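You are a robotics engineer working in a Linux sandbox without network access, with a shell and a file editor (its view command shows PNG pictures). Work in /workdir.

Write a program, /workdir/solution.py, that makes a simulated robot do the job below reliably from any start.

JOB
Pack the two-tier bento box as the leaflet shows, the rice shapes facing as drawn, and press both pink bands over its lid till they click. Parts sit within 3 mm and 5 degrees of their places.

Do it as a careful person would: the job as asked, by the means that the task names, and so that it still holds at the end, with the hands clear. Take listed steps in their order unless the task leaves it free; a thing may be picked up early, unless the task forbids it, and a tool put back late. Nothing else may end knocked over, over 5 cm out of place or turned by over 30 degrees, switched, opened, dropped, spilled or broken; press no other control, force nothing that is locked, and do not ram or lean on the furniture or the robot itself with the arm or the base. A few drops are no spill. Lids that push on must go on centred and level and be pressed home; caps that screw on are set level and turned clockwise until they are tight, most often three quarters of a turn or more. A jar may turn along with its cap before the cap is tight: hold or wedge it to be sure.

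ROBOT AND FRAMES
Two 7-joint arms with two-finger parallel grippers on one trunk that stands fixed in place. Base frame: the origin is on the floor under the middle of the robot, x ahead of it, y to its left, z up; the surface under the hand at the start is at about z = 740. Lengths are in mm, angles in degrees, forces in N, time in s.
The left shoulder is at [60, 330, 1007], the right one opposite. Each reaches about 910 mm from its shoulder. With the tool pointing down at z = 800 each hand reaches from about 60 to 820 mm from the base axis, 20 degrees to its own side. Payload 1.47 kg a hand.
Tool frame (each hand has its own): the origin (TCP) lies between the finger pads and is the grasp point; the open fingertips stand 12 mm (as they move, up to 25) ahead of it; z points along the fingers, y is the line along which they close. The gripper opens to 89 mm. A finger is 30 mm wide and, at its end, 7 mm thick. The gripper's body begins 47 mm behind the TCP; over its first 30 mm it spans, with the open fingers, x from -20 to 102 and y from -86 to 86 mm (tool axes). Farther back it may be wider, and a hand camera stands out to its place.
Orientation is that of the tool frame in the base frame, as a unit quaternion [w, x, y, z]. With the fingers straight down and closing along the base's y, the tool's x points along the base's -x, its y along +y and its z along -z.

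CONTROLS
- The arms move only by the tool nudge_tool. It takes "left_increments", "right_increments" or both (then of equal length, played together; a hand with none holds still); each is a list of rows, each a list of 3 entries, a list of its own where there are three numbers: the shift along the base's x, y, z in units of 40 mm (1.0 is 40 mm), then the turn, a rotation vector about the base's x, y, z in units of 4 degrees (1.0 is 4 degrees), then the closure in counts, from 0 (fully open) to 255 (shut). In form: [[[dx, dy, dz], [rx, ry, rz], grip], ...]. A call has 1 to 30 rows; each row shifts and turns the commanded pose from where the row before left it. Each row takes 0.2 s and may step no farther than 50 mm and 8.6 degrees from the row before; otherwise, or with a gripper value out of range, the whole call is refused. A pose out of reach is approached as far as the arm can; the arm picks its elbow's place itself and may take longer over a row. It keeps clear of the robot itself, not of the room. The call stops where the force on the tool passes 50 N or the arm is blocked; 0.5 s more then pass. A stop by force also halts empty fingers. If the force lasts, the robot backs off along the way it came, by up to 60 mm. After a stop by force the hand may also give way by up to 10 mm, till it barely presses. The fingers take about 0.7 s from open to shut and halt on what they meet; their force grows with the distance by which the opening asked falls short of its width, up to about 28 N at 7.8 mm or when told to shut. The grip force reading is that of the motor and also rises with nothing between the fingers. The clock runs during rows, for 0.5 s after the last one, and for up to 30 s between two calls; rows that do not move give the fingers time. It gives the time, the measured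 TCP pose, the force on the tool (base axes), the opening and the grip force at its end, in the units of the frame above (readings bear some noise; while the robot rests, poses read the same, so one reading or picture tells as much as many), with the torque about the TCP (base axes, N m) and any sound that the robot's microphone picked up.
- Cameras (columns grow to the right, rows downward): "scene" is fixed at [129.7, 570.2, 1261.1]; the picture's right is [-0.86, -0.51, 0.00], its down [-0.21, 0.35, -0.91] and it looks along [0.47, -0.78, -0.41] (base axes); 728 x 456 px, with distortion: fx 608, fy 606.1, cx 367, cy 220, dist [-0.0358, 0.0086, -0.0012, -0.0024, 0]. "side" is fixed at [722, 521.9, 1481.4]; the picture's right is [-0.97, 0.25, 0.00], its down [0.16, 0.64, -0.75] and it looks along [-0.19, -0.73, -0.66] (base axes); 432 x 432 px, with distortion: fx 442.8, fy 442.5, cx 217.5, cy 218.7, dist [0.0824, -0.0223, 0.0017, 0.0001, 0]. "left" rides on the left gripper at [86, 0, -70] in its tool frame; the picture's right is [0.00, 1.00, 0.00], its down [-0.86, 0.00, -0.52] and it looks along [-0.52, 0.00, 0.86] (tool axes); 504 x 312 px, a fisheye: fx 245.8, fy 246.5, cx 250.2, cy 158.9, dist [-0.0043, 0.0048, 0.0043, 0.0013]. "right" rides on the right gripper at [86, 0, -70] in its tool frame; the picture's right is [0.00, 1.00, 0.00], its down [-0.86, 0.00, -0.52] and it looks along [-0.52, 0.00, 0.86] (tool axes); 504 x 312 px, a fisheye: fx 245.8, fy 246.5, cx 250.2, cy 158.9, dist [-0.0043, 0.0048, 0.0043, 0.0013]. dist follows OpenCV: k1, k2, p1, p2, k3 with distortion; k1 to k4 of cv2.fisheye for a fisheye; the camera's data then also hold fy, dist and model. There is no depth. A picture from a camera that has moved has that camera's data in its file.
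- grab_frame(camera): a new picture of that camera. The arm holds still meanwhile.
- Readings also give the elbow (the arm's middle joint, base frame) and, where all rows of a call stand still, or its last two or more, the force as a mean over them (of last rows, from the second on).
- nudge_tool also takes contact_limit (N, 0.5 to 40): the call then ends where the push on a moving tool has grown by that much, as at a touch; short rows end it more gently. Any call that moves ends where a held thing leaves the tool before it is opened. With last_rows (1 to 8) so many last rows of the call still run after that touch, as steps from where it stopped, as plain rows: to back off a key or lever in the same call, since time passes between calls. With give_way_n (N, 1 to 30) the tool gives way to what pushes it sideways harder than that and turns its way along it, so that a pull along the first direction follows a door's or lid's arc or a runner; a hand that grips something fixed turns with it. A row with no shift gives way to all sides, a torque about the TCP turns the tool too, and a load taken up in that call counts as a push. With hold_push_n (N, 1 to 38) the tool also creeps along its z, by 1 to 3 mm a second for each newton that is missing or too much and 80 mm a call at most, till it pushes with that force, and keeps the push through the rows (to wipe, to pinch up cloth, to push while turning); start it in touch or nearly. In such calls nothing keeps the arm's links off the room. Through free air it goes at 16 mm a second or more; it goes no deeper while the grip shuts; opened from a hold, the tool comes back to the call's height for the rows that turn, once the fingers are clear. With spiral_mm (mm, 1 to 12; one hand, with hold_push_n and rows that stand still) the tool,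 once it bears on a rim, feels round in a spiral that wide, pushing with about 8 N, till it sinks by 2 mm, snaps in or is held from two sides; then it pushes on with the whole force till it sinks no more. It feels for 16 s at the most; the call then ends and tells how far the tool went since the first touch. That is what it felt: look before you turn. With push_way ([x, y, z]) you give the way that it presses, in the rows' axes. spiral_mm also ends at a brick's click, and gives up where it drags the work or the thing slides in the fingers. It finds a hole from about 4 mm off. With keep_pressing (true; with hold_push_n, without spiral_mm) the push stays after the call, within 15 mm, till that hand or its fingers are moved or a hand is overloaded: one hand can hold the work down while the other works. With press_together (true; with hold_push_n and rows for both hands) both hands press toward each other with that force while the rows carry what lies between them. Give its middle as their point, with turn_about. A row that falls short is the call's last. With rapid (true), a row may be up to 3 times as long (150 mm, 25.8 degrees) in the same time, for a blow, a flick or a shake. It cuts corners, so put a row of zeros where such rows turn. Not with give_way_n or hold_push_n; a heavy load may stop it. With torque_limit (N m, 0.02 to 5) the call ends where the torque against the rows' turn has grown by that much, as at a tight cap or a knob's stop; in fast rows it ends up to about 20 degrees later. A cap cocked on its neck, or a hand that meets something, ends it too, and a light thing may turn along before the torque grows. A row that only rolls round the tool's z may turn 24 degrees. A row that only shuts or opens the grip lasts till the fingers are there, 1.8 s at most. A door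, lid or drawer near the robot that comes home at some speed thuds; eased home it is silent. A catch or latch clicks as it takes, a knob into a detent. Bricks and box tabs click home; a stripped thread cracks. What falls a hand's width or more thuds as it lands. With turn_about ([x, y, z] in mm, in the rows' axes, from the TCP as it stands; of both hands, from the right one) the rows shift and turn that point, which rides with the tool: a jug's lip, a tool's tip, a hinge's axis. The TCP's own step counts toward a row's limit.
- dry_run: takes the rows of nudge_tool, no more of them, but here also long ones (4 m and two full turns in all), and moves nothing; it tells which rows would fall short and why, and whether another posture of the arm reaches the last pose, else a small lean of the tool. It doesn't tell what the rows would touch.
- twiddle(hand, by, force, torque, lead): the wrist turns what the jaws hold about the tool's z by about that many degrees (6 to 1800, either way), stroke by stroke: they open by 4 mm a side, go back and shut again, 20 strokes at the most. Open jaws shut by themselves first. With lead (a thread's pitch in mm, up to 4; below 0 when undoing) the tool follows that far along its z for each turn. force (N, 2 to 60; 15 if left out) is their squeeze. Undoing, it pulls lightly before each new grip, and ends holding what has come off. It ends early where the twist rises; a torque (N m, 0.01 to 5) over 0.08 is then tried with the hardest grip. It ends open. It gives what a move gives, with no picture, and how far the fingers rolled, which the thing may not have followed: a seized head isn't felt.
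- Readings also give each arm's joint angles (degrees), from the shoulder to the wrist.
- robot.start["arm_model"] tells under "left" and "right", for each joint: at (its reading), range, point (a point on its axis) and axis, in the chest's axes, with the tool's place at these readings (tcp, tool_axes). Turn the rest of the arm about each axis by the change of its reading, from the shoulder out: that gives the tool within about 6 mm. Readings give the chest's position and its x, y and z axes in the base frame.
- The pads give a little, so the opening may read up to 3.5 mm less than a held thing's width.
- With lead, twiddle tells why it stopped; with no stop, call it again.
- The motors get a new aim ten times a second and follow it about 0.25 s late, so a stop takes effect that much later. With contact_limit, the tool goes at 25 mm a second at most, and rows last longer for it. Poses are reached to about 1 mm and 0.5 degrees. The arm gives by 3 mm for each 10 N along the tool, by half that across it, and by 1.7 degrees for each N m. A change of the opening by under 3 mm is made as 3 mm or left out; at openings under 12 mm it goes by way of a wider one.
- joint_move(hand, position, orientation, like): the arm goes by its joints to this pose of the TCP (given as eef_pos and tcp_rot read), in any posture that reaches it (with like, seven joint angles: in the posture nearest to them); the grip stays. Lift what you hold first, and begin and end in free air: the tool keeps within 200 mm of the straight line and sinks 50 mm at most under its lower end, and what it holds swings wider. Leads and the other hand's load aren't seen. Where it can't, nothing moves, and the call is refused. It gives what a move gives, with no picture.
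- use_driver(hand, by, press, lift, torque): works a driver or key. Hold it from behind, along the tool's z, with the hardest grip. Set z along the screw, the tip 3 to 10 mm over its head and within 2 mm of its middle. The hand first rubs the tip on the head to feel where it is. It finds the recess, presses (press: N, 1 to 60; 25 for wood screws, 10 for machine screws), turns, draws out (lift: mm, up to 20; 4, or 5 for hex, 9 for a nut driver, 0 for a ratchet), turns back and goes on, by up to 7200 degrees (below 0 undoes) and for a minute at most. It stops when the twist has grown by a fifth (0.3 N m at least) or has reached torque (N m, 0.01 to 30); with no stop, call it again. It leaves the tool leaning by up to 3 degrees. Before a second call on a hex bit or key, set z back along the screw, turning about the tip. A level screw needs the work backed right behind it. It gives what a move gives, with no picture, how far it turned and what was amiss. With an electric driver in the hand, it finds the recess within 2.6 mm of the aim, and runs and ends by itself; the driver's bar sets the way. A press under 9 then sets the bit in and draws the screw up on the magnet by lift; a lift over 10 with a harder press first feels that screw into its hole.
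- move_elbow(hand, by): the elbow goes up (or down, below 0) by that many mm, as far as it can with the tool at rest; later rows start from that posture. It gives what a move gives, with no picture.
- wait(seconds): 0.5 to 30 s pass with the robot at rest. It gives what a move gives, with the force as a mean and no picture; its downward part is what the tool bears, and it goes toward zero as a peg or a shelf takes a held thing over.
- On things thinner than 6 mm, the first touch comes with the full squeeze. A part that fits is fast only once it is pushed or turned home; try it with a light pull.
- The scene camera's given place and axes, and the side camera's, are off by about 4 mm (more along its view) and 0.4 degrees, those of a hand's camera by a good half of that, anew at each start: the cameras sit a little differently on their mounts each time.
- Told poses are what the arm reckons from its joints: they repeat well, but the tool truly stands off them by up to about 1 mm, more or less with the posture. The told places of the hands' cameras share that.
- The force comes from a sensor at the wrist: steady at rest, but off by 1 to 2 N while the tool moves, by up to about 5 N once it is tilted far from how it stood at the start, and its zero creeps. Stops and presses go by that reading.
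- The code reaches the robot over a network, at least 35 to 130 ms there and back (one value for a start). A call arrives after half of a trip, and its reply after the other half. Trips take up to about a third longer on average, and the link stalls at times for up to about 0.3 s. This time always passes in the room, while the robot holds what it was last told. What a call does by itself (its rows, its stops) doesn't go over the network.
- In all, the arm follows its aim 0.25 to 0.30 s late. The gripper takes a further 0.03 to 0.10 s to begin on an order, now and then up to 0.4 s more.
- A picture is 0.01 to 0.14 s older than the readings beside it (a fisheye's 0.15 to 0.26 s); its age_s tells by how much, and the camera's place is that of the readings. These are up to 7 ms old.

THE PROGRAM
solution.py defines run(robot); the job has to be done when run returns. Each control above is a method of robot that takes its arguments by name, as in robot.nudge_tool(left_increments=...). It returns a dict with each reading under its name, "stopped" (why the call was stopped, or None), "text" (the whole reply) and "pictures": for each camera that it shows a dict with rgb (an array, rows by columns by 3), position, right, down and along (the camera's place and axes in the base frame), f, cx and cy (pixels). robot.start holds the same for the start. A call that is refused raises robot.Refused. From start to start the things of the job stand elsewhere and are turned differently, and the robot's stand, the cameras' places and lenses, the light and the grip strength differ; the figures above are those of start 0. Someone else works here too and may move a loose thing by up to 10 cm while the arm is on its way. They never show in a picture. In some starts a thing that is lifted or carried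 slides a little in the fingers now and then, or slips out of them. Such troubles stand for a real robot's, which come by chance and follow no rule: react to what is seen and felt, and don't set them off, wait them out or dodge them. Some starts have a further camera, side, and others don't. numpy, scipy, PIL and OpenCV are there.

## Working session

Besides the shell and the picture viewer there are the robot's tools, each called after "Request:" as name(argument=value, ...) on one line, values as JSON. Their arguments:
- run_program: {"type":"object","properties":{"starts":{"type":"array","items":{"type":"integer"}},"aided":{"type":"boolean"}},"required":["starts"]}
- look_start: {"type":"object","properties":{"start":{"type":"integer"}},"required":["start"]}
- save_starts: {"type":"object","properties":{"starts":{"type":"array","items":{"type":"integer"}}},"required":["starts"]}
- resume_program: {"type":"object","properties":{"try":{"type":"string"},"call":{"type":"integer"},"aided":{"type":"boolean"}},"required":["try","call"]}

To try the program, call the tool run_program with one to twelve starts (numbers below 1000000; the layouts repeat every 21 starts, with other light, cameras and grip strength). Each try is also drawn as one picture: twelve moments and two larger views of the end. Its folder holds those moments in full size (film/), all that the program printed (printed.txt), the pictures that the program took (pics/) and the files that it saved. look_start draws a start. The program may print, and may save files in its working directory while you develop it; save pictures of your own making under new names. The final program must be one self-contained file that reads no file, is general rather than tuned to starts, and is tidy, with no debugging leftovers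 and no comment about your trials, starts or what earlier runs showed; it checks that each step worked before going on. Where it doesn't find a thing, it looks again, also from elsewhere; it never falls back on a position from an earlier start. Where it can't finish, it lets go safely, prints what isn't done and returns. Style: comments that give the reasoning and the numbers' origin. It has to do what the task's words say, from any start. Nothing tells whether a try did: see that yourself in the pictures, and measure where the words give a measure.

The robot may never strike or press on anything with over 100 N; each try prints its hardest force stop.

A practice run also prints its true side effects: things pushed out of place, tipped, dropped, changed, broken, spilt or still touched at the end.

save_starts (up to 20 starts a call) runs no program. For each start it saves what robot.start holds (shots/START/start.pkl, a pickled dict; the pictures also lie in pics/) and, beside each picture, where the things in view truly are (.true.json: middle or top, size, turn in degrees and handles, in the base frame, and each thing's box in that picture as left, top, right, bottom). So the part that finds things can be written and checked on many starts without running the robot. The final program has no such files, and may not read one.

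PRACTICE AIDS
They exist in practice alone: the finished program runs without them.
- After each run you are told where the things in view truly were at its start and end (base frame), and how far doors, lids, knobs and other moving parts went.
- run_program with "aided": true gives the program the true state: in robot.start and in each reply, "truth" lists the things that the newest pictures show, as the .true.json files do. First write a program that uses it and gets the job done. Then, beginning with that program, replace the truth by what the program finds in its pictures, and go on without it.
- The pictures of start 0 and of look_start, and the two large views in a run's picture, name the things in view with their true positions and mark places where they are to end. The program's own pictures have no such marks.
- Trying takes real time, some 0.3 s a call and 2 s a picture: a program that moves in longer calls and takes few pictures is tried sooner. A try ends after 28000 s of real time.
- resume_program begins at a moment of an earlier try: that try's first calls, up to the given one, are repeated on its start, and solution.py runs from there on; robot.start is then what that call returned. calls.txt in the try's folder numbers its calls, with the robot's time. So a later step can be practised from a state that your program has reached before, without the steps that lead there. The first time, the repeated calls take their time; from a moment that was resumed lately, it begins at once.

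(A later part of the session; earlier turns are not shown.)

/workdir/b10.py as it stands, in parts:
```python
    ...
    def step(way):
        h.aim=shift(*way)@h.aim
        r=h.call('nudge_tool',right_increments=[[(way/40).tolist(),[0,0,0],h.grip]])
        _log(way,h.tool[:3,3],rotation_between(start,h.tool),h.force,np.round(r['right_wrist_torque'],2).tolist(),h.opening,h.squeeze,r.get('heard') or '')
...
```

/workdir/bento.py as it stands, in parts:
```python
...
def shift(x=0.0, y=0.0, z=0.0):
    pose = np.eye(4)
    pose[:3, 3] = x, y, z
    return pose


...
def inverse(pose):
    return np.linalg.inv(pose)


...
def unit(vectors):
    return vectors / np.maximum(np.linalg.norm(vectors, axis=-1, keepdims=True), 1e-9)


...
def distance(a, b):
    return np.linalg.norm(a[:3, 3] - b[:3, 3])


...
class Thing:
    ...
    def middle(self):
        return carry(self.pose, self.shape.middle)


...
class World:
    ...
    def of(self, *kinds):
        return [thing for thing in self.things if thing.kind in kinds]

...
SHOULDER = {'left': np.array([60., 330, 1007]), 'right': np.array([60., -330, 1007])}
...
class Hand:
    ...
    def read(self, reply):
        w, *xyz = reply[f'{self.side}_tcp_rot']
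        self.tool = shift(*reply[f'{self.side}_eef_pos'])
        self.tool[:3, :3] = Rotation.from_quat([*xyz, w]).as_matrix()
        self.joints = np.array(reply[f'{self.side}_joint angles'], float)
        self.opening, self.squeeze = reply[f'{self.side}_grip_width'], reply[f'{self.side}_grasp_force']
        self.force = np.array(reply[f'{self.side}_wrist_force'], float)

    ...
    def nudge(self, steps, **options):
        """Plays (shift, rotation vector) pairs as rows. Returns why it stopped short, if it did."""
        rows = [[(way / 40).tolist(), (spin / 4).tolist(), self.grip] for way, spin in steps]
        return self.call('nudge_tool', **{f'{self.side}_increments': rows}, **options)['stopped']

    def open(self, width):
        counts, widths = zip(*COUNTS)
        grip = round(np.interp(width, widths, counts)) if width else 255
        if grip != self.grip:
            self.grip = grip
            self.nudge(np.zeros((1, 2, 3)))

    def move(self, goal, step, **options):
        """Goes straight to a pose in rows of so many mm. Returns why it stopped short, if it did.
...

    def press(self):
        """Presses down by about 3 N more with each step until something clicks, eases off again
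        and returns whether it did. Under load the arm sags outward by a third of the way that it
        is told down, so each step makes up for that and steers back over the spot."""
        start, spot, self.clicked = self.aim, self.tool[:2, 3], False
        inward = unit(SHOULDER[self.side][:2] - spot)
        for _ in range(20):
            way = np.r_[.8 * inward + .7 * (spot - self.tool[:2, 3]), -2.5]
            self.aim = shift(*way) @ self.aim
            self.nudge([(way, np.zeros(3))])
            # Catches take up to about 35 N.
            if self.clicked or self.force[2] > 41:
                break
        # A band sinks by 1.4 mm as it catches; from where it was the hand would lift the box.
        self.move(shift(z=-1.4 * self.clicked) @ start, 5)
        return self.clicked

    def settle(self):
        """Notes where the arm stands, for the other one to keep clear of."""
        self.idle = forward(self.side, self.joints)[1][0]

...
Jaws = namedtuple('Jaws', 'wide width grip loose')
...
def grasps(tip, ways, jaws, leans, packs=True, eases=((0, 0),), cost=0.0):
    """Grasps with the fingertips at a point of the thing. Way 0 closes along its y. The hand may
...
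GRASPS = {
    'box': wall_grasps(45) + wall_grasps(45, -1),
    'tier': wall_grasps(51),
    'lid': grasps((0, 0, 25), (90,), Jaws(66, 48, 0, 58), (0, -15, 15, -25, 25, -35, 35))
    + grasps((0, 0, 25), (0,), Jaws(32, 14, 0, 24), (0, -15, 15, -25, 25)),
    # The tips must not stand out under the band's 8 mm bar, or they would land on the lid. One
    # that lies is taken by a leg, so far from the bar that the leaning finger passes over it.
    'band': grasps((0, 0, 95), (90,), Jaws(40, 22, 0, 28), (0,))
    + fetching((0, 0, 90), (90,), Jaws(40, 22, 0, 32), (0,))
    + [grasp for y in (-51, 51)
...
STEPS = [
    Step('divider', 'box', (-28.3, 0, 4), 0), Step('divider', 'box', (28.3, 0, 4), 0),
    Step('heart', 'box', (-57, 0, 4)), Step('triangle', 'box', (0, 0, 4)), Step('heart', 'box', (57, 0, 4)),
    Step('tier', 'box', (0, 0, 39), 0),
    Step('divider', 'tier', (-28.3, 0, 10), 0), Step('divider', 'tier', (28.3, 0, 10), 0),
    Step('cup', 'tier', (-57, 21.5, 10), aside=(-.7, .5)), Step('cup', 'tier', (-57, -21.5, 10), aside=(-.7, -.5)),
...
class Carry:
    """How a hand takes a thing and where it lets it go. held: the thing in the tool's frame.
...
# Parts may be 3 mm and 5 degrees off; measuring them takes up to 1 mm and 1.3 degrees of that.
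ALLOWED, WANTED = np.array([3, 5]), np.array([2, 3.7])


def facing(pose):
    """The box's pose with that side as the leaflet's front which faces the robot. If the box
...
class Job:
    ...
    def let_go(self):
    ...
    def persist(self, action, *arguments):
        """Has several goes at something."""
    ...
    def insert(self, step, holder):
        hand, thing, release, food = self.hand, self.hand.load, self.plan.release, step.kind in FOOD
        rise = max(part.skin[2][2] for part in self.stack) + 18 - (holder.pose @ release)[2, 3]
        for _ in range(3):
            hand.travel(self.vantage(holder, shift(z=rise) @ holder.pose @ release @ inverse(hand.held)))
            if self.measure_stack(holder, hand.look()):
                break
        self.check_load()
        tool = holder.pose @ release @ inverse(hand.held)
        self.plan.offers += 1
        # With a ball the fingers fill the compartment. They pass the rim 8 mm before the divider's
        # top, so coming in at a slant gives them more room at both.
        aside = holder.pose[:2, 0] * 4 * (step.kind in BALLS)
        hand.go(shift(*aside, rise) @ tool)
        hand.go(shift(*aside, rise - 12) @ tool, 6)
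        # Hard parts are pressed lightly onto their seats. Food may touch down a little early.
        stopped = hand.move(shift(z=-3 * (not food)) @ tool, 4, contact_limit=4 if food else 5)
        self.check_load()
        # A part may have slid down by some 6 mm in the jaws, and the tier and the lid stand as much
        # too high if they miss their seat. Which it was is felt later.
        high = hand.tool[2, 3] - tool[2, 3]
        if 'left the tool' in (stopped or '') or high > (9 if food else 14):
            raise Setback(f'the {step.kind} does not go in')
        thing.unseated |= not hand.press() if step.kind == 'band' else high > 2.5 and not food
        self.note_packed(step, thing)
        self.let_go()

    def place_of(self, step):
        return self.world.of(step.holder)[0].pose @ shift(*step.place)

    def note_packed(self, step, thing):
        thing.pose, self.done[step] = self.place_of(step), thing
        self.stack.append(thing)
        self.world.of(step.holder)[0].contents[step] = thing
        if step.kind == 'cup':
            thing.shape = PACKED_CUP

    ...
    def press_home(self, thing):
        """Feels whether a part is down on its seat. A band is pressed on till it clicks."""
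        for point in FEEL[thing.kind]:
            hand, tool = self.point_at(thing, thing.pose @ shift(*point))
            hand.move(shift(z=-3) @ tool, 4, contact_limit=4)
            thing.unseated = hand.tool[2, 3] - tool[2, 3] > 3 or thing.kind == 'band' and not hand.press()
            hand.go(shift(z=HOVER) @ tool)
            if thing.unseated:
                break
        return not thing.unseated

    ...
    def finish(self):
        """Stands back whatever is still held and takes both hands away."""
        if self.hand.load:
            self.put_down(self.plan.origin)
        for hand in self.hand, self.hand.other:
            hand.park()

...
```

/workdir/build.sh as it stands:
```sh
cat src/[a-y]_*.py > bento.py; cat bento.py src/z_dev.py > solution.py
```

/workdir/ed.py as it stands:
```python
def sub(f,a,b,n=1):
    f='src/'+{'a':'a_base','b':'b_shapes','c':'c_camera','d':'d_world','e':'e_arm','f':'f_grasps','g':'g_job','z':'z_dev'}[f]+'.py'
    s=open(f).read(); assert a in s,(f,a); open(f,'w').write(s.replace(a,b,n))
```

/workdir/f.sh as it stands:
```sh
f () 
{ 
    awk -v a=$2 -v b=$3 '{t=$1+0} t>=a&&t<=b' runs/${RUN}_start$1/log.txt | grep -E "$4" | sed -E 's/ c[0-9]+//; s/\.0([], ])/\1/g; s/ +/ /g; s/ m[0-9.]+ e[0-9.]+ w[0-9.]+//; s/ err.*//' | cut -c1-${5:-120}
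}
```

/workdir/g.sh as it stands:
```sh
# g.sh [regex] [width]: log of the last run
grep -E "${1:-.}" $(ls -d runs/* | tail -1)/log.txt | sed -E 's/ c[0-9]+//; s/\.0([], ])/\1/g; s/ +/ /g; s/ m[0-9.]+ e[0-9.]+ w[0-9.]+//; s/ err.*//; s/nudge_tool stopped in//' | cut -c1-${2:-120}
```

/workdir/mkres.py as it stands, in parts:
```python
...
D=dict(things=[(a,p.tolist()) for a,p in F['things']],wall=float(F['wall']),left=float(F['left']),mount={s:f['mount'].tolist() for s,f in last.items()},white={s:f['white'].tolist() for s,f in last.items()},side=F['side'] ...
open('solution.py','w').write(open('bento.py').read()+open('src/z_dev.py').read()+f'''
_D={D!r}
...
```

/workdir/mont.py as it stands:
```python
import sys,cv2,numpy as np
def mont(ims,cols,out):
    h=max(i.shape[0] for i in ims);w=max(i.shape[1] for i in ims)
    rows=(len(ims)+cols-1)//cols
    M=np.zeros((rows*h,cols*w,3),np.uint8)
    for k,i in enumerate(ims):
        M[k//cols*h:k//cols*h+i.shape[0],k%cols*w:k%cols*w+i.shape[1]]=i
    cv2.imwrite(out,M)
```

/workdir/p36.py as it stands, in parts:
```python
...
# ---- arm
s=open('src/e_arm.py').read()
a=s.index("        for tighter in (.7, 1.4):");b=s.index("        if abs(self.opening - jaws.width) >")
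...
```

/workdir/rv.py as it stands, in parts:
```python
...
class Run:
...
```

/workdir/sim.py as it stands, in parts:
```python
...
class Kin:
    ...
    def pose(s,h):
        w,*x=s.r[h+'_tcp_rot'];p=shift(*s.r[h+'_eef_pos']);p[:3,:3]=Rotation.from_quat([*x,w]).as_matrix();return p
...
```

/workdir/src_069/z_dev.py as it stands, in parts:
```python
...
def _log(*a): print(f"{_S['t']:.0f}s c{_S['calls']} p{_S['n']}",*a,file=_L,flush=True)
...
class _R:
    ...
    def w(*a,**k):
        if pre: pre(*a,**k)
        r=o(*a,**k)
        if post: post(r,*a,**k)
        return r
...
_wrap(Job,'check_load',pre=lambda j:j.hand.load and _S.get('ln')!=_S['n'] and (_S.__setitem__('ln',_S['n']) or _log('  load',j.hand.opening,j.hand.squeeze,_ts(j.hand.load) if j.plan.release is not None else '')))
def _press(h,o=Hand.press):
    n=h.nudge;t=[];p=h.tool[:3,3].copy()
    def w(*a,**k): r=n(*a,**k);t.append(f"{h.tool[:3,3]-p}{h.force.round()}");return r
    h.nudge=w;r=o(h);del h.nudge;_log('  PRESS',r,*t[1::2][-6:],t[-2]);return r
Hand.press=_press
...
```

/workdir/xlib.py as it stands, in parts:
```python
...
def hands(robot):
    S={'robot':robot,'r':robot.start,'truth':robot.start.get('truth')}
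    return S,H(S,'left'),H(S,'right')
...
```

```bash
cd /workdir; cat > p47.py <<'E'
from ed import sub
s=open('src/e_arm.py').read()
old=s[s.index('    def press(self):'):s.index('    def settle(self):')]
sub('e',old,'''    def press(self, force):
        """Presses down by about 3 N more with each step, up to a force or a click, and eases off to
        the level to which it has sunk. Under load the arm sags outward by a third of the way that it
        is told down, so each step makes up for that and steers back over the spot."""
        start, (*spot, level) = self.aim, self.tool[:3, 3]
        inward = unit(SHOULDER[self.side][:2] - spot)
        for _ in range(20):
            way = np.r_[.8 * inward + .7 * (spot - self.tool[:2, 3]), -2.5]
            self.aim = shift(*way) @ self.aim
            self.nudge([(way, np.zeros(3))])
            if self.clicked or self.force[2] > force:
                break
        self.move(shift(z=self.tool[2, 3] - level) @ start, 5)

    def latch(self, along):
        """Presses till a catch clicks, and returns whether it did. Catches take up to about 35 N, and
        a little above that the jaws slide. A band that sits 2 mm aside sinks without catching, and
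        only has to be slid along a little, first against the arm's sag."""
        self.clicked, along = False, along * np.sign(along @ (SHOULDER[self.side] - self.tool[:3, 3]))
        for force in (31, 41):
            self.press(force)
            eased = self.aim
            for by in (1.5, 3, 0, -1.5, -3, 0):
                if self.clicked:
                    return True
                self.move(shift(*by * along) @ eased, 1)
        return self.clicked

''')
sub('g','''not hand.press() if step.kind == 'band' else''','''not hand.latch(holder.pose[:3, 0]) if step.kind == 'band' else''')
sub('g','''            thing.unseated = hand.tool[2, 3] - tool[2, 3] > 3 or thing.kind == 'band' and not hand.press()
''','''            high = hand.tool[2, 3] - tool[2, 3] > 3
            thing.unseated = high or thing.kind == 'band' and not hand.latch(thing.pose[:3, 0])
''')
sub('f','''    # The tips must not stand out under the band's 8 mm bar, or they would land on the lid. One
    # that lies is taken by a leg, so far from the bar that the leaning finger passes over it.
    'band': grasps((0, 0, 95), (90,), Jaws(40, 22, 0, 28), (0,))
''','''    # The tips must not stand out under the band's 8 mm bar, or they would land on the lid. Next to
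    # the lid's handle they only fit 28 mm off the middle. A band that lies is taken by a leg, so far
    # from the bar that the leaning finger passes over it.
    'band': grasps((0, 0, 95), (90,), Jaws(40, 22, 0, 28), (0,), eases=((0, 0), (28, 0), (-28, 0)))
''')
E
python p47.py; sh build.sh; grep -n "SHOULDER =" bento.py; cat > b11.py <<'E'
def body(j):
    h=j.hands[1];h.grip=255;h.aim=h.tool;lid=j.world.of('lid')[0]
    t=min(j.world.of('band'),key=lambda t:distance(t.pose,h.tool))
    a=shift(y=D1)@h.aim;h.move(shift(z=4)@h.aim,2);h.move(shift(z=4)@a,1);h.move(shift(z=-4)@a,4,contact_limit=5)
    _log('LATCH',h.latch(lid.pose[:3,0]),h.tool[:3,3],h.force)
    h.load,h.held,h.gripped=t,inverse(h.tool)@t.pose,22;j.plan=Carry(h,t,GRASPS['band'][0].jaws);j.note_packed(STEPS[-2],t);j.let_go();j.persist(j.pack,STEPS[-2])
    if OFF: GRASPS['band']=GRASPS['band'][1:]
    j.persist(j.pack,STEPS[-1]._replace(aside=(-D2,0)));j.finish()
E
(echo "D1,D2,OFF=1.5,2.5,0"; cat b11.py) > b12.py
python - <<'E'
s=open('src/z_dev.py').read()
s=s.replace("def _press(h,o=Hand.press):","def _press(h,F,o=Hand.press):").replace("h.nudge=w;r=o(h);del h.nudge;_log('  PRESS',r,*t[1::2][-6:],t[-2]);return r","h.nudge=w;r=o(h,F);del h.nudge;_log('  PRESS',h.clicked,*t[1::2][-6:],*t[-2:]);return r")
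open('src/z_dev.py','w').write(s)
E
python mkres.py 069_140 143 17 b12.py
```

```text
1025:SHOULDER = {'left': np.array([60., 330, 1007]), 'right': np.array([60., -330, 1007])}
```

Request:
resume_program(try="069_start140", call=1016, aided=true)

```text
start 140: the program ran to its end; ended at 1531 s after 77 calls; force stops 0; side effects: none; picture: runs/071_start140/film.png
truly, at the start (base frame, mm): bento box middle [674.0, -228.0, 763.0], turned -90.0 degrees; upper bento tier middle [766.0, 6.0, 766.0], turned 100.0 degrees; bento lid middle [798.0, -209.0, 760.0], turned -89.0 degrees; green divider middle [556.0, 33.0, 764.0], turned -54.0 degrees; green divider middle [580.0, 0.0, 764.0], turned -54.0 degrees; green divider middle [604.0, -32.0, 764.0], turned -54.0 degrees; green divider middle [627.0, -64.0, 764.0], turned -54.0 degrees; heart onigiri middle [414.0, -328.0, 753.0], turned 126.0 degrees; heart onigiri middle [484.0, -492.0, 756.0], turned -128.0 degrees; triangle onigiri middle [534.0, -414.0, 762.0], turned 65.0 degrees; orange food cup middle [629.0, -389.0, 759.0], turned -90.0 degrees; omelette roll middle [655.0, -469.0, 762.0], turned 42.0 degrees; orange food cup middle [720.0, -352.0, 756.0], turned 125.0 degrees; omelette roll middle [718.0, -497.0, 762.0], turned 87.0 degrees; cherry tomato middle [836.0, -543.0, 752.0], turned -150.0 degrees; meatball middle [728.0, -570.0, 752.0], turned 50.0 degrees
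truly, at the end (base frame, mm): bento box middle [338.0, -30.0, 762.0], turned -91.0 degrees; upper bento tier middle [338.0, -30.0, 804.0], turned 89.0 degrees; bento lid middle [338.0, -30.0, 843.0], turned 89.0 degrees; pink band middle [339.0, 26.0, 798.0], turned -91.0 degrees; pink band middle [338.0, -86.0, 798.0], turned -90.0 degrees; triangle ring middle [529.0, 369.0, 758.0], turned -99.0 degrees; heart ring middle [525.0, 455.0, 758.0], turned -78.0 degrees; round ring middle [525.0, 285.0, 758.0], turned -90.0 degrees; heart plunger middle [535.0, 170.0, 785.0], turned -100.0 degrees; onigiri press base middle [650.0, 370.0, 797.0], turned -90.0 degrees; triangle plunger middle [634.0, 171.0, 785.0], turned -76.0 degrees
end 1530s calls 77 pics 6 real 89
```

```bash
cd /workdir; grep -v "weak\|load\|locate\|grip\|hover" runs/071_start140/log.txt | sed -E 's/ +/ /g; s/ m[0-9.]+ e[0-9.]+ w[0-9.]+//; s/ err.*//' | cut -c1-270
```

```text
1439s c4 p0 .. nudge_tool stopped in row 3 (right hand): touch [([339.5, 26.4, 866.9], [-0.3, 0.7, 0.0])]
1448s c14 p0 PRESS False [-0.1 -0.3 0. ][0. 0. 8.] [-0.1 0.2 -0.1][-1. 0. 16.] [-0.1 0.7 -0.4][-2. 1. 22.] [-0.2 0.6 -0.6][-3. -0. 30.] [0. 0.2 0.7][-1. -0. 5.] [-0.3 0.5 -0.7][-4. 0. 34.] [0. 0.2 0.7][-1. -0. 5.]
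1458s c24 p0 .. nudge_tool snap [([339.2, 24.9, 866.3], [-3.4, -4.2, 18.5])]
1459s c25 p0 PRESS True [-0.1 0. -0.3][-1. -1. 12.] [-0.3 -1.2 -1.2][-3. -4. 18.] [-0.3 -1.2 -1.2][-3. -4. 18.] [-0.2 -1. -1.2][-2. -2. 4.]
1459s c25 p0 LATCH True [339.3 25.1 866.3] [-2.4 -1.6 4.1]
1459s c25 p0 release 338.6,24.6,881.4 y89.0 t0.3 [-2.4 -1.6 4.1] 27.7
1464s c29 p0 == band (-56, 0, -74)
1467s c32 p1 stack 339.3,-31.3,824.0 y-91.1 t0.0 | true [339.0, -31.0, 843.0] y89.0 t0
1467s c32 p1 RESULT band [0.6 0. ] 0.6,0.0,0.0 y-0.0 t0.0 true [ 1. -1.1] y-180.0 t0 z748.0
1467s c32 p1 == band (56, 0, -74)
1478s c41 p3 take right 542.6,-263.4,860.0 y158.3 t0.0 [40 22 0 28]
1503s c59 p5 stack 338.4,-31.1,824.0 y-90.3 t0.0 | true [339.0, -31.0, 843.0] y89.0 t0
1516s c67 p5 .. nudge_tool snap [([338.3, -86.6, 866.9], [0.5, -3.5, 17.3])]
1517s c68 p5 PRESS True [-0.1 0.1 -0.3][-0. 0. 11.] [ 0.2 -1.7 -1.6][ 0. -4. 17.] [ 0.2 -1.7 -1.6][ 0. -4. 17.] [ 0. -0.9 -1.3][ 0. -2. 3.]
1517s c68 p5 release 339.1,-85.1,747.6 y89.5 t0.4 [ 0.2 -2.1 2.7] 28.0
1525s c75 p6 stack 338.8,-30.0,824.0 y-91.1 t0.0 | true [338.0, -30.0, 843.0] y89.0 t0
1525s c75 p6 RESULT band [0.3 0.8] 0.3,0.0,0.0 y0.8 t0.0 true [-0. 1.] y-179.0 t0 z748.0
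```

```bash
cd /workdir; cat > p48.py <<'E'
from ed import sub
s=open('src/e_arm.py').read()
old=s[s.index('    def press(self'):s.index('    def settle(self):')]
sub('e',old,'''    def press(self, force):
        """Presses down by about 3 N more with each step, up to a force or a click, eases off to the
        level to which it has sunk, and returns whether it clicked. Under load the arm sags outward by a
        third of the way that it is told down, so each step makes up for that and steers back over the spot."""
        start, (*spot, level), self.clicked = self.aim, self.tool[:3, 3], False
        inward = unit(SHOULDER[self.side][:2] - spot)
        for _ in range(20):
            way = np.r_[.8 * inward + .7 * (spot - self.tool[:2, 3]), -2.5]
            self.aim = shift(*way) @ self.aim
            self.nudge([(way, np.zeros(3))])
            if self.clicked or self.force[2] > force:
                break
        self.move(shift(z=self.tool[2, 3] - level) @ start, 5)
        return self.clicked

''')
sub('g','''not hand.latch(holder.pose[:3, 0]) if step.kind == 'band' else''','''not self.latch(holder) if step.kind == 'band' else''')
sub('g','''            high = hand.tool[2, 3] - tool[2, 3] > 3
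            thing.unseated = high or thing.kind == 'band' and not hand.latch(thing.pose[:3, 0])
''','''            thing.unseated = hand.tool[2, 3] - tool[2, 3] > 3 or thing.kind == 'band' and not hand.press(PUSHES[-1])
''')
sub('g','''ALLOWED, WANTED = np.array([3, 5]), np.array([2, 3.7])
''','''ALLOWED, WANTED = np.array([3, 5]), np.array([2, 3.7])
# Catches take up to about 35 N. Much the same push makes the jaws slide on a band, so less is tried first.
PUSHES = (31, 41)
''')
sub('g','''    def place_of(self, step):
''','''    def latch(self, lid):
        """Presses the band in the jaws till it clicks, and returns whether it did. It misses its catches
        from 2 mm aside, so it is also tried to either side. The arm's sag takes its feet about 1 mm
        away from the shoulder."""
        hand, start, along = self.hand, self.hand.aim, lid.pose[:2, 0]
        along = along * np.sign(along @ (SHOULDER[hand.side] - lid.middle)[:2])
        for force, by in itertools.product(PUSHES, (.8, 3, -1.5)):
            if hand.clicked:
                break
            hand.move(shift(z=4) @ hand.aim, 2)
            hand.move(shift(*by * along, 4) @ start, 1)
            hand.move(shift(*by * along, -4) @ start, 4, contact_limit=5)
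            if not hand.clicked:
                hand.press(force)
        return hand.clicked

    def place_of(self, step):
''')
E
python p48.py; sh build.sh; cat > b11.py <<'E'
def body(j):
    h=j.hands[1];h.grip=255;h.aim=h.tool;lid=j.world.of('lid')[0]
    t=min(j.world.of('band'),key=lambda t:distance(t.pose,h.tool))
    a=shift(y=D1)@h.aim;h.move(shift(z=4)@h.aim,2);h.move(shift(z=4)@a,1);h.move(shift(z=-4)@a,4,contact_limit=5)
    if D1>-9: _log('LATCH',j.latch(lid),h.tool[:3,3],h.force)
    else: t.unseated=True
    h.load,h.held,h.gripped=t,inverse(h.tool)@t.pose,22;j.plan=Carry(h,t,GRASPS['band'][0].jaws);j.note_packed(STEPS[-2],t);j.let_go();j.persist(j.pack,STEPS[-2])
    j.persist(j.pack,STEPS[-1]._replace(aside=(-D2,0)));j.finish()
E
(echo "D1,D2=2.5,-2.5"; cat b11.py) > b12.py
python mkres.py 069_140 143 17 b12.py
cat > lb.sh <<'E'
grep -v "weak\|load\|grip\|hover" runs/$1*/log.txt | sed -E 's/ c[0-9]+//; s/ +/ /g; s/ m[0-9.]+ e[0-9.]+ w[0-9.]+//; s/ err.*//; s/\.0([], ])/\1/g; s/nudge_tool stopped in row . .right hand.: //' | cut -c1-${2:-190}
E
```

```text
(no output)
```

Request:
resume_program(try="069_start140", call=1016, aided=true)

```text
start 140: the program ran to its end; ended at 1559 s after 106 calls; force stops 0; side effects: none; picture: runs/072_start140/film.png
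truly, at the start (base frame, mm): bento box middle [674.0, -228.0, 763.0], turned -90.0 degrees; upper bento tier middle [766.0, 6.0, 766.0], turned 100.0 degrees; bento lid middle [798.0, -209.0, 760.0], turned -89.0 degrees; green divider middle [556.0, 33.0, 764.0], turned -54.0 degrees; green divider middle [580.0, 0.0, 764.0], turned -54.0 degrees; green divider middle [604.0, -32.0, 764.0], turned -54.0 degrees; green divider middle [627.0, -64.0, 764.0], turned -54.0 degrees; heart onigiri middle [414.0, -328.0, 753.0], turned 126.0 degrees; heart onigiri middle [484.0, -492.0, 756.0], turned -128.0 degrees; triangle onigiri middle [534.0, -414.0, 762.0], turned 65.0 degrees; orange food cup middle [629.0, -389.0, 759.0], turned -90.0 degrees; omelette roll middle [655.0, -469.0, 762.0], turned 42.0 degrees; orange food cup middle [720.0, -352.0, 756.0], turned 125.0 degrees; omelette roll middle [718.0, -497.0, 762.0], turned 87.0 degrees; cherry tomato middle [836.0, -543.0, 752.0], turned -150.0 degrees; meatball middle [728.0, -570.0, 752.0], turned 50.0 degrees
truly, at the end (base frame, mm): bento box middle [338.0, -33.0, 762.0], turned -91.0 degrees; upper bento tier middle [338.0, -32.0, 804.0], turned 89.0 degrees; bento lid middle [338.0, -31.0, 843.0], turned 89.0 degrees; pink band middle [339.0, 23.0, 798.0], turned -91.0 degrees; pink band middle [337.0, -89.0, 798.0], turned -90.0 degrees; triangle ring middle [529.0, 369.0, 758.0], turned -99.0 degrees; heart ring middle [525.0, 455.0, 758.0], turned -78.0 degrees; round ring middle [525.0, 285.0, 758.0], turned -90.0 degrees; heart plunger middle [535.0, 170.0, 785.0], turned -100.0 degrees; onigiri press base middle [650.0, 370.0, 797.0], turned -90.0 degrees; triangle plunger middle [634.0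, 171.0, 785.0], turned -76.0 degrees
end 1559s calls 106 pics 7 real 128
```

```bash
cd /workdir; sh lb.sh 072; (echo "D1,D2=-19,4"; cat b11.py) > b12.py; python mkres.py 069_140 143 17 b12.py
```

```text
1439s p0 .. touch [([339.3, 27.3, 866.8], [-0.3, 0.4, 0.3])]
1443s p0 .. touch [([339.1, 26.4, 867], [-0.2, 0.7, -0.2])]
1452s p0 PRESS False [-0.3 -0.1 -0.1][-2. -0. 9.] [-0.2 0.5 -0.4][-3. -0. 17.] [-0.3 0.4 -0.6][-3. -0. 24.] [-0.4 0.3 -0.7][-5. -1. 30.] [ 0. -0.7 -0.2][1. 1. 0.] [-0.4 0.2 -0.9][-5. -1. 35.
1455s p0 .. touch [([339.5, 24, 867.4], [-0.2, 0.1, 0.2])]
1459s p0 .. nudge_tool snap [([338.9, 23.1, 866.1], [-3.2, -4.2, 19.8])]
1460s p0 PRESS True [-0.1 -0.3 -0.2][-1. -0. 8.] [ 0. 0.2 -0.4][-2. -2. 17.] [-0.7 -0.5 -1.3][ 0. -1. 0.] [-0.6 -0.9 -1.3][-3. -4. 20.] [-0.7 -0.5 -1.3][ 0. -1. 0.]
1460s p0 LATCH True [338.8 23.5 866.1] [ 0.5 -1.3 0. ]
1460s p0 release 338.6,24.6,881.4 y89 t0.3 [ 0.5 -1.3 0. ] 27.8
1465s p0 == band (-56, 0, -74)
1468s p1 stack 338.9,-31.4,824 y-90.9 t0 | true [338, -31, 843] y89 t0
1468s p1 RESULT band [1.2 0. ] 1.2,0,0 y-0 t0 true [2. 0.1] y-180 t0 z748.0
1468s p1 == band (56, 0, -74)
1478s p3 locate band 542.5,-263.4,740 y68.2 t0 m0.66 | true [542, -263, 790] y-112 t0
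1478s p3 take right 542.5,-263.4,860 y158.2 t0 [40 22 0 28]
1503s p5 stack 338.3,-31.5,824 y-90.3 t0 | true [338, -31, 843] y89 t0
1516s p5 .. touch [([337.6, -90.7, 868.5], [-0.2, 0.4, -0.9])]
1523s p5 PRESS False [-0.4 -0.2 -0.9][ 0. -1. 8.] [-0.4 -0.2 -0.9][-3. -2. 18.] [-0.4 0.1 -0.8][-5. -4. 28.] [-0.5 -0.5 -0.5][ 1. 1. -1.] [-0.4 0.3 -0.9][-7. -4. 32.] [-0.5 -0.5 -0.5][ 1. 1.
1527s p5 .. touch [([337.2, -92.5, 867.6], [-0.1, 0.6, -0.7])]
1534s p5 PRESS False [ 0. -0.2 0. ][-2. -1. 10.] [ 0.2 -0.6 -0.1][-2. -2. 18.] [ 0.3 -0.1 -0.2][-3. -4. 27.] [-0.1 -0.8 0.2][0. 1. 0.] [ 0.2 0.6 -0.4][-5. -4. 31.] [-0.1 -0.8 0.2][0. 1. 0.]
1538s p5 .. touch [([337.5, -88.6, 868.7], [-0.4, 0.5, -0.4])]
1541s p5 .. nudge_tool snap [([336.9, -88.9, 867.2], [-2.4, 0.4, 15])]
1542s p5 PRESS True [ 0.1 0.5 -0.4][-1. 1. 8.] [-0.6 -0.3 -1.5][-2. 0. 15.] [-0.6 -0.3 -1.5][-2. 0. 15.] [-0.6 -0.2 -1.5][-1. -1. 2.]
1542s p5 release 338.4,-87.8,747.1 y89.8 t0.6 [-1.1 -0.6 1.9] 27.7
1550s p6 stack 338.6,-31.5,824 y-90.9 t0 | true [338, -31, 843] y89 t0
1557s p7 stack 337.1,-30.8,824 y-91 t0 | true [338, -31, 843] y89 t0
1557s p7 RESULT band [1.8 0.8] 1.8,0,0 y0.8 t0 true [ 2. -0.] y-179 t0 z748.0
```

Request:
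resume_program(try="069_start140", call=1016, aided=true)

```text
start 140: the program ran to its end; ended at 1602 s after 124 calls; force stops 0; side effects: none; picture: runs/073_start140/film.png
truly, at the start (base frame, mm): bento box middle [674.0, -228.0, 763.0], turned -90.0 degrees; upper bento tier middle [766.0, 6.0, 766.0], turned 100.0 degrees; bento lid middle [798.0, -209.0, 760.0], turned -89.0 degrees; green divider middle [556.0, 33.0, 764.0], turned -54.0 degrees; green divider middle [580.0, 0.0, 764.0], turned -54.0 degrees; green divider middle [604.0, -32.0, 764.0], turned -54.0 degrees; green divider middle [627.0, -64.0, 764.0], turned -54.0 degrees; heart onigiri middle [414.0, -328.0, 753.0], turned 126.0 degrees; heart onigiri middle [484.0, -492.0, 756.0], turned -128.0 degrees; triangle onigiri middle [534.0, -414.0, 762.0], turned 65.0 degrees; orange food cup middle [629.0, -389.0, 759.0], turned -90.0 degrees; omelette roll middle [655.0, -469.0, 762.0], turned 42.0 degrees; orange food cup middle [720.0, -352.0, 756.0], turned 125.0 degrees; omelette roll middle [718.0, -497.0, 762.0], turned 87.0 degrees; cherry tomato middle [836.0, -543.0, 752.0], turned -150.0 degrees; meatball middle [728.0, -570.0, 752.0], turned 50.0 degrees
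truly, at the end (base frame, mm): bento box middle [337.0, -46.0, 762.0], turned -91.0 degrees; upper bento tier middle [337.0, -46.0, 804.0], turned 89.0 degrees; bento lid middle [337.0, -47.0, 843.0], turned 89.0 degrees; pink band middle [338.0, 10.0, 798.0], turned -92.0 degrees; pink band middle [336.0, -102.0, 798.0], turned -91.0 degrees; triangle ring middle [529.0, 369.0, 758.0], turned -99.0 degrees; heart ring middle [525.0, 455.0, 758.0], turned -78.0 degrees; round ring middle [525.0, 285.0, 758.0], turned -90.0 degrees; heart plunger middle [535.0, 170.0, 785.0], turned -100.0 degrees; onigiri press base middle [650.0, 370.0, 797.0], turned -90.0 degrees; triangle plunger middle [634.0, 171.0, 785.0], turned -76.0 degrees
end 1602s calls 124 pics 16 real 138
```

```bash
cd /workdir; sh lb.sh 073 170 | head -70
```

```text
1442s p0 .. touch [([339.5, 6.3, 866.8], [-0.4, 0.5, 0.4])]
1442s p0 release 338.6,24.6,881.4 y89 t0.3 [-0.4 0.5 0.4] 28.2
1447s p0 == band (-56, 0, -74)
1471s p4 stack MOVED 338,-46.3,824 y-91 t0 | true [338, -46, 843] y89 t0
1475s p5 stack 337.8,-46.1,824 y-91 t0 | true [338, -46, 843] y89 t0
1483s p6 stack 338.5,-47,824 y-90.9 t0 | true [338, -46, 843] y89 t0
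1483s p6 RESULT band [6.4 0.2] 6.4,0,0 y-0.2 t0 true [7. 1.2] y-180 t0 z748.0
1490s p8 locate band 340,3.3,750 y-91.3 t0 m0.05 | true [340, 3, 798] y-91 t0
1490s p8 take right 368,2.7,870 y178.7 t0 [40 22 0 28]
1510s p10 stack 338.9,-46.5,824 y-91.2 t0 | true [338, -46, 843] y89 t0
1520s p10 .. touch [([367.5, 8.9, 871], [0, 0.7, -0.1])]
1523s p10 .. touch [([367.8, 7.9, 871], [-0.2, 0.7, 0.1])]
1527s p10 .. nudge_tool snap [([367.9, 9, 869.4], [1, 3.3, 16.1])]
1529s p10 PRESS True [ 0. 0. -0.2][0. 1. 8.] [ 0.7 0.3 -0.6][ 0. -0. 15.] [-0.7 0.7 -1.3][ 1. 1. -1.] [ 0.1 1.1 -1.6][ 1. 3. 16.] [-0.7 0.7 -1.3][ 1. 1. -1.]
1529s p10 release 340.9,9.6,749.6 y-91.1 t0.6 [ 0.8 1.3 -1.2] 27.6
1536s p11 stack 337.8,-48.1,824 y-90.8 t0 | true [337, -48, 843] y89 t0
1536s p11 RESULT band [1.2 0.2] -1.2,0,-0 y-0.2 t0 true [-1. 1.2] y-180 t0 z748.0
1536s p11 == band (56, 0, -74)
1546s p13 locate band 542.5,-263.3,740 y68.3 t0 m0.67 | true [542, -263, 790] y-112 t0
1546s p13 take right 542.5,-263.3,860 y158.3 t0 [40 22 0 28]
1567s p15 stack 337.1,-47.5,824 y-90.7 t0 | true [337, -48, 843] y89 t0
1580s p15 .. touch [([336.6, -100.4, 868.8], [-0.2, 0.5, -0.4])]
1589s p15 .. nudge_tool snap [([336, -101, 867.3], [0.3, -1.2, 0.3])]
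1589s p15 PRESS True [-0.2 -0.1 -0.2][-1. 0. 9.] [ 0.6 0.3 -1.5][ 0. -0. 16.] [ 0.5 0.3 -1.6][ 0. -2. 24.] [ 0.3 0.2 -1.8][-0. -2. 31.] [-0.6 -0.6 -1.5][ 0. -1. 0.] [ 0.1
1589s p15 release 337.6,-100.8,747.3 y89.3 t0.7 [ 0.3 -1.2 0.3] 27.8
1597s p16 stack 336.9,-47.1,824 y-91.3 t0 | true [337, -47, 843] y89 t0
1597s p16 RESULT band [0.6 0.4] -0.6,-0,0 y0.4 t0 true [-1. 0.2] y-180 t0 z748.0
```

```bash
cd /workdir; cat > t57.py <<'E'
from rv import *
R=Run('069_139')
for n in sorted(R.F):
    if n<124: continue
    T={t['name']:t for t in R.F[n]['truth'] or []}
    print(n,[(k[:6],T[k]['centre'],T[k]['yaw'],T[k]['tilt']) for k in('meatball','upper bento tier','bento lid') if k in T])
E
OMP_NUM_THREADS=1 python t57.py | sed 's/\.0//g' | uniq -f1; RUN=069; . ./f.sh; f 139 1320 1450 "." 130 | grep -v "weak\|load"; cat sm.py | head -50
```

```text
124 [('meatba', [361, 21, 806], 21, 104), ('upper ', [340, -36, 804], -89, 0), ('bento ', [800, -125, 760], -92, 0)]
125 [('meatba', [362, 21, 806], 21, 104), ('upper ', [340, -36, 804], -89, 0), ('bento ', [800, -125, 760], -92, 0)]
134 [('meatba', [362, 21, 806], 21, 104), ('upper ', [340, -36, 804], -89, 0), ('bento ', [375, -37, 868], -90, 0)]
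135 [('meatba', [362, 21, 806], 21, 104), ('upper ', [340, -35, 804], -90, 0), ('bento ', [340, -35, 843], -90, 0)]
140 [('meatba', [361, 22, 806], 21, 104), ('upper ', [340, -35, 804], -89, 0), ('bento ', [339, -35, 843], -89, 0)]
146 [('meatba', [361, 22, 806], 21, 104), ('upper ', [340, -35, 804], -89, 0), ('bento ', [339, -35, 843], -90, 0)]
147 [('meatba', [362, 21, 806], 21, 104), ('upper ', [340, -35, 804], -90, 0), ('bento ', [340, -35, 843], -90, 0)]
152 [('meatba', [357, 21, 806], 20, 104), ('upper ', [339, -34, 804], -90, 0), ('bento ', [339, -34, 843], -90, 0)]
1321s p133 hover 800.4,-123.8,740.5 y88 t0 | true [800, -125, 760] y-92 t0
1324s p133 grip 47.9 27.7 [0.5 0.5 0.7]
1345s p134 stack 339.6,-35.5,779 y-89.4 t0 | true [340, -36, 804] y-89 t0
1350s p134 .. nudge_tool stopped in row 4 (right hand): touch [([329.9, -34.4, 870.1], [0.5, 0.7, 0.7])]
1350s p134 release 339.4,-34.5,824.2 y90.5 t0.2 [0.5 0.7 0.7] 28.2
1358s p135 stack 337.9,-33.3,824 y-89.5 t0 | true [340, -35, 843] y-90 t0
1358s p135 RESULT lid [0. 0.] 0,0,0 y-0 t0 true [0. 0.] y0 t0 z824.0
1358s p135 == band (-56, 0, -74)
1365s p137 locate band 507.3,-137.8,740 y93.7 t0 m0.67 
1365s p137 take right 507.3,-137.8,860 y-176.3 t0 [40 22 0 28]
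1372s p138 hover 508.1,-137.9,739.7 y93.7 t0 
1374s p138 grip 22 27.9 [0.9 0.7 0.8]
1387s p139 stack 339.2,-33.3,824 y-90.4 t0 | true [340, -35, 843] y-90 t0
1393s p139 .. nudge_tool stopped in row 21 (right hand): the held thing left the tool; the commanded pose is now the measured one 
1395s p139 SETBACK the band has slipped out
1397s p139 == band (-56, 0, -74)
1399s p140 stack 339.7,-34.1,824 y-89.2 t0 | true [339, -35, 843] y-89 t0
1404s p141 stack 338.8,-33.4,824 y-89.5 t0 | true [339, -35, 843] y-89 t0
1409s p142 stack 337.8,-34.9,824 y-89.8 t0 | true [339, -35, 843] y-89 t0
1409s p142 RESULT band [5.4 1.5] -5.4,0,0 y-1.5 t0 
1416s p144 locate band 337.4,27.3,748 y-91 t0 m0.54 
1416s p144 take right 337.4,27.3,868 y-1 t0 [40 22 0 28]
1428s p145 hover 337,27,747.9 y-91 t0 
1430s p145 grip 22 28 [1.2 0.7 0.8]
1442s p146 stack 338.8,-35.3,824 y-89.3 t0 | true [339, -35, 843] y-90 t0
# sm.py RUN : per start the setbacks and the true end state
import sys,glob,re,pickle,numpy as np,itertools
sys.path.insert(0,'.')
from bento import turn,wrap
for d in sorted(glob.glob(f'runs/{sys.argv[1]}_start*'),key=lambda d:int(d.split('start')[1])):
    L=open(d+'/log.txt').read().split('\n');ev=[];last={};step=None
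    for l in L:
        if m:=re.search(r'== (.*)',l): step=m[1]
        if m:=re.search(r'^(\d+)s.*(SETBACK|DRAG|FEEL|REVERSED|FORCED|DRILL|Traceback|WATCHDOG) ?(.*)',l):
            t=re.sub(r' m\d\.\d\d e.*|\|.*|the |\(stopped.*','',m[3]).strip();ev.append((m[1],('' if m[2]=='SETBACK' else m[2]+' ')+t))
        if 'Traceback' in l: ev.append(('','CRASH'))
        if m:=re.search(r'RESULT ([a-z ]+) (\[[^\]]*\]|None)',l): last[step]=(m[1],m[2])
    ev=[e for e in ev if not re.search('did not get there|stopped on its way|FEEL tier True',e[1])]
    out=[f"{g[0][0]}:{k}"+(f"x{len(g)}" if len(g)>1 else '') for k,g in((k,list(g)) for k,g in itertools.groupby(ev,key=lambda e:e[1]))]
    F=pickle.load(open(d+'/frames.pkl','rb'));T=(F[-1]['truth'] if F else []) or [];bad=[];worst=(0,'')
    B={t['name']:t for t in T}
    if 'bento box' in B:
        yaw=wrap(B['bento box']['yaw']+90,180)-90
        for t in T:
            n=t['name'];c=np.array(t['centre'])-('triangle' in n)*4.1*turn(z=t['yaw'])[:3,1]
            h=B.get('upper bento tier') if c[2]>790 and 'tier' not in n else B['bento box']
            x,y,_=turn(z=-yaw)[:3,:3]@(c-h['centre'])
            P=[(28.3,0),(-28.3,0)] if 'divider' in n else [(57,0),(-57,0)] if 'heart' in n else [(-57,21.5),(-57,-21.5)] if 'cup' in n else [(0,21.5),(0,-21.5)] if 'roll' in n else [(-57,21.5)] if 'meat' in n else [(-57,-21.5)] if 'tomato' in n else [(57,-21)] if 'fish' in n else [(0,0)]
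            e=min(np.hypot(x-a,y-b) for a,b in P);rep=360 if 'heart' in n else 120 if 'tri' in n else 180 if 'div' in n or 'bento' in n else 0
            dy=abs(wrap(t['yaw']-yaw,rep)) if rep else 0;tl=0 if 'meat' in n or 'tomato' in n else t['tilt']
            worst=max(worst,(round(e,1),n.split()[-1]))
            if e>2.6 or dy>4 or tl>4: bad.append(f"{n.split()[-1] if 'oni' not in n else n[:5]} {e:.1f} y{dy:.0f} t{tl}")
    print(f"## {d.split('start')[1]} {[l for l in L if l[:1].isdigit()][-1].split()[0]} worst {worst[0]} {worst[1]} BAD {bad} own:",*[f"{k[:4]}{v.split()[0][1:] if v!='None' else v}" for k,v in last.values() if k in('pot','fish cake','band')]);print('  ','; '.join(out)[:int(sys.argv[2]) if sys.argv[2:] else 600])
```

```bash
cd /workdir; sh build.sh; awk 'length>120' bento.py; cp bento.py solution_keep.py; rm -rf src_074; cp -r src src_074; tail -3 solution.py; df -h . | tail -1
```

```text
    except Exception: _log(_tb.format_exc()[-900:]);print('CRASH',_tb.format_exc()[-100:])
    dog.cancel();_pk.dump(_fr,open('frames.pkl','wb'))
    print(f"end {_S['t']:.0f}s calls {_S['calls']} pics {_S['n']} real {_t.time()-t0:.0f}")
/dev/vda        252G  8.7G   73G  11% /
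```

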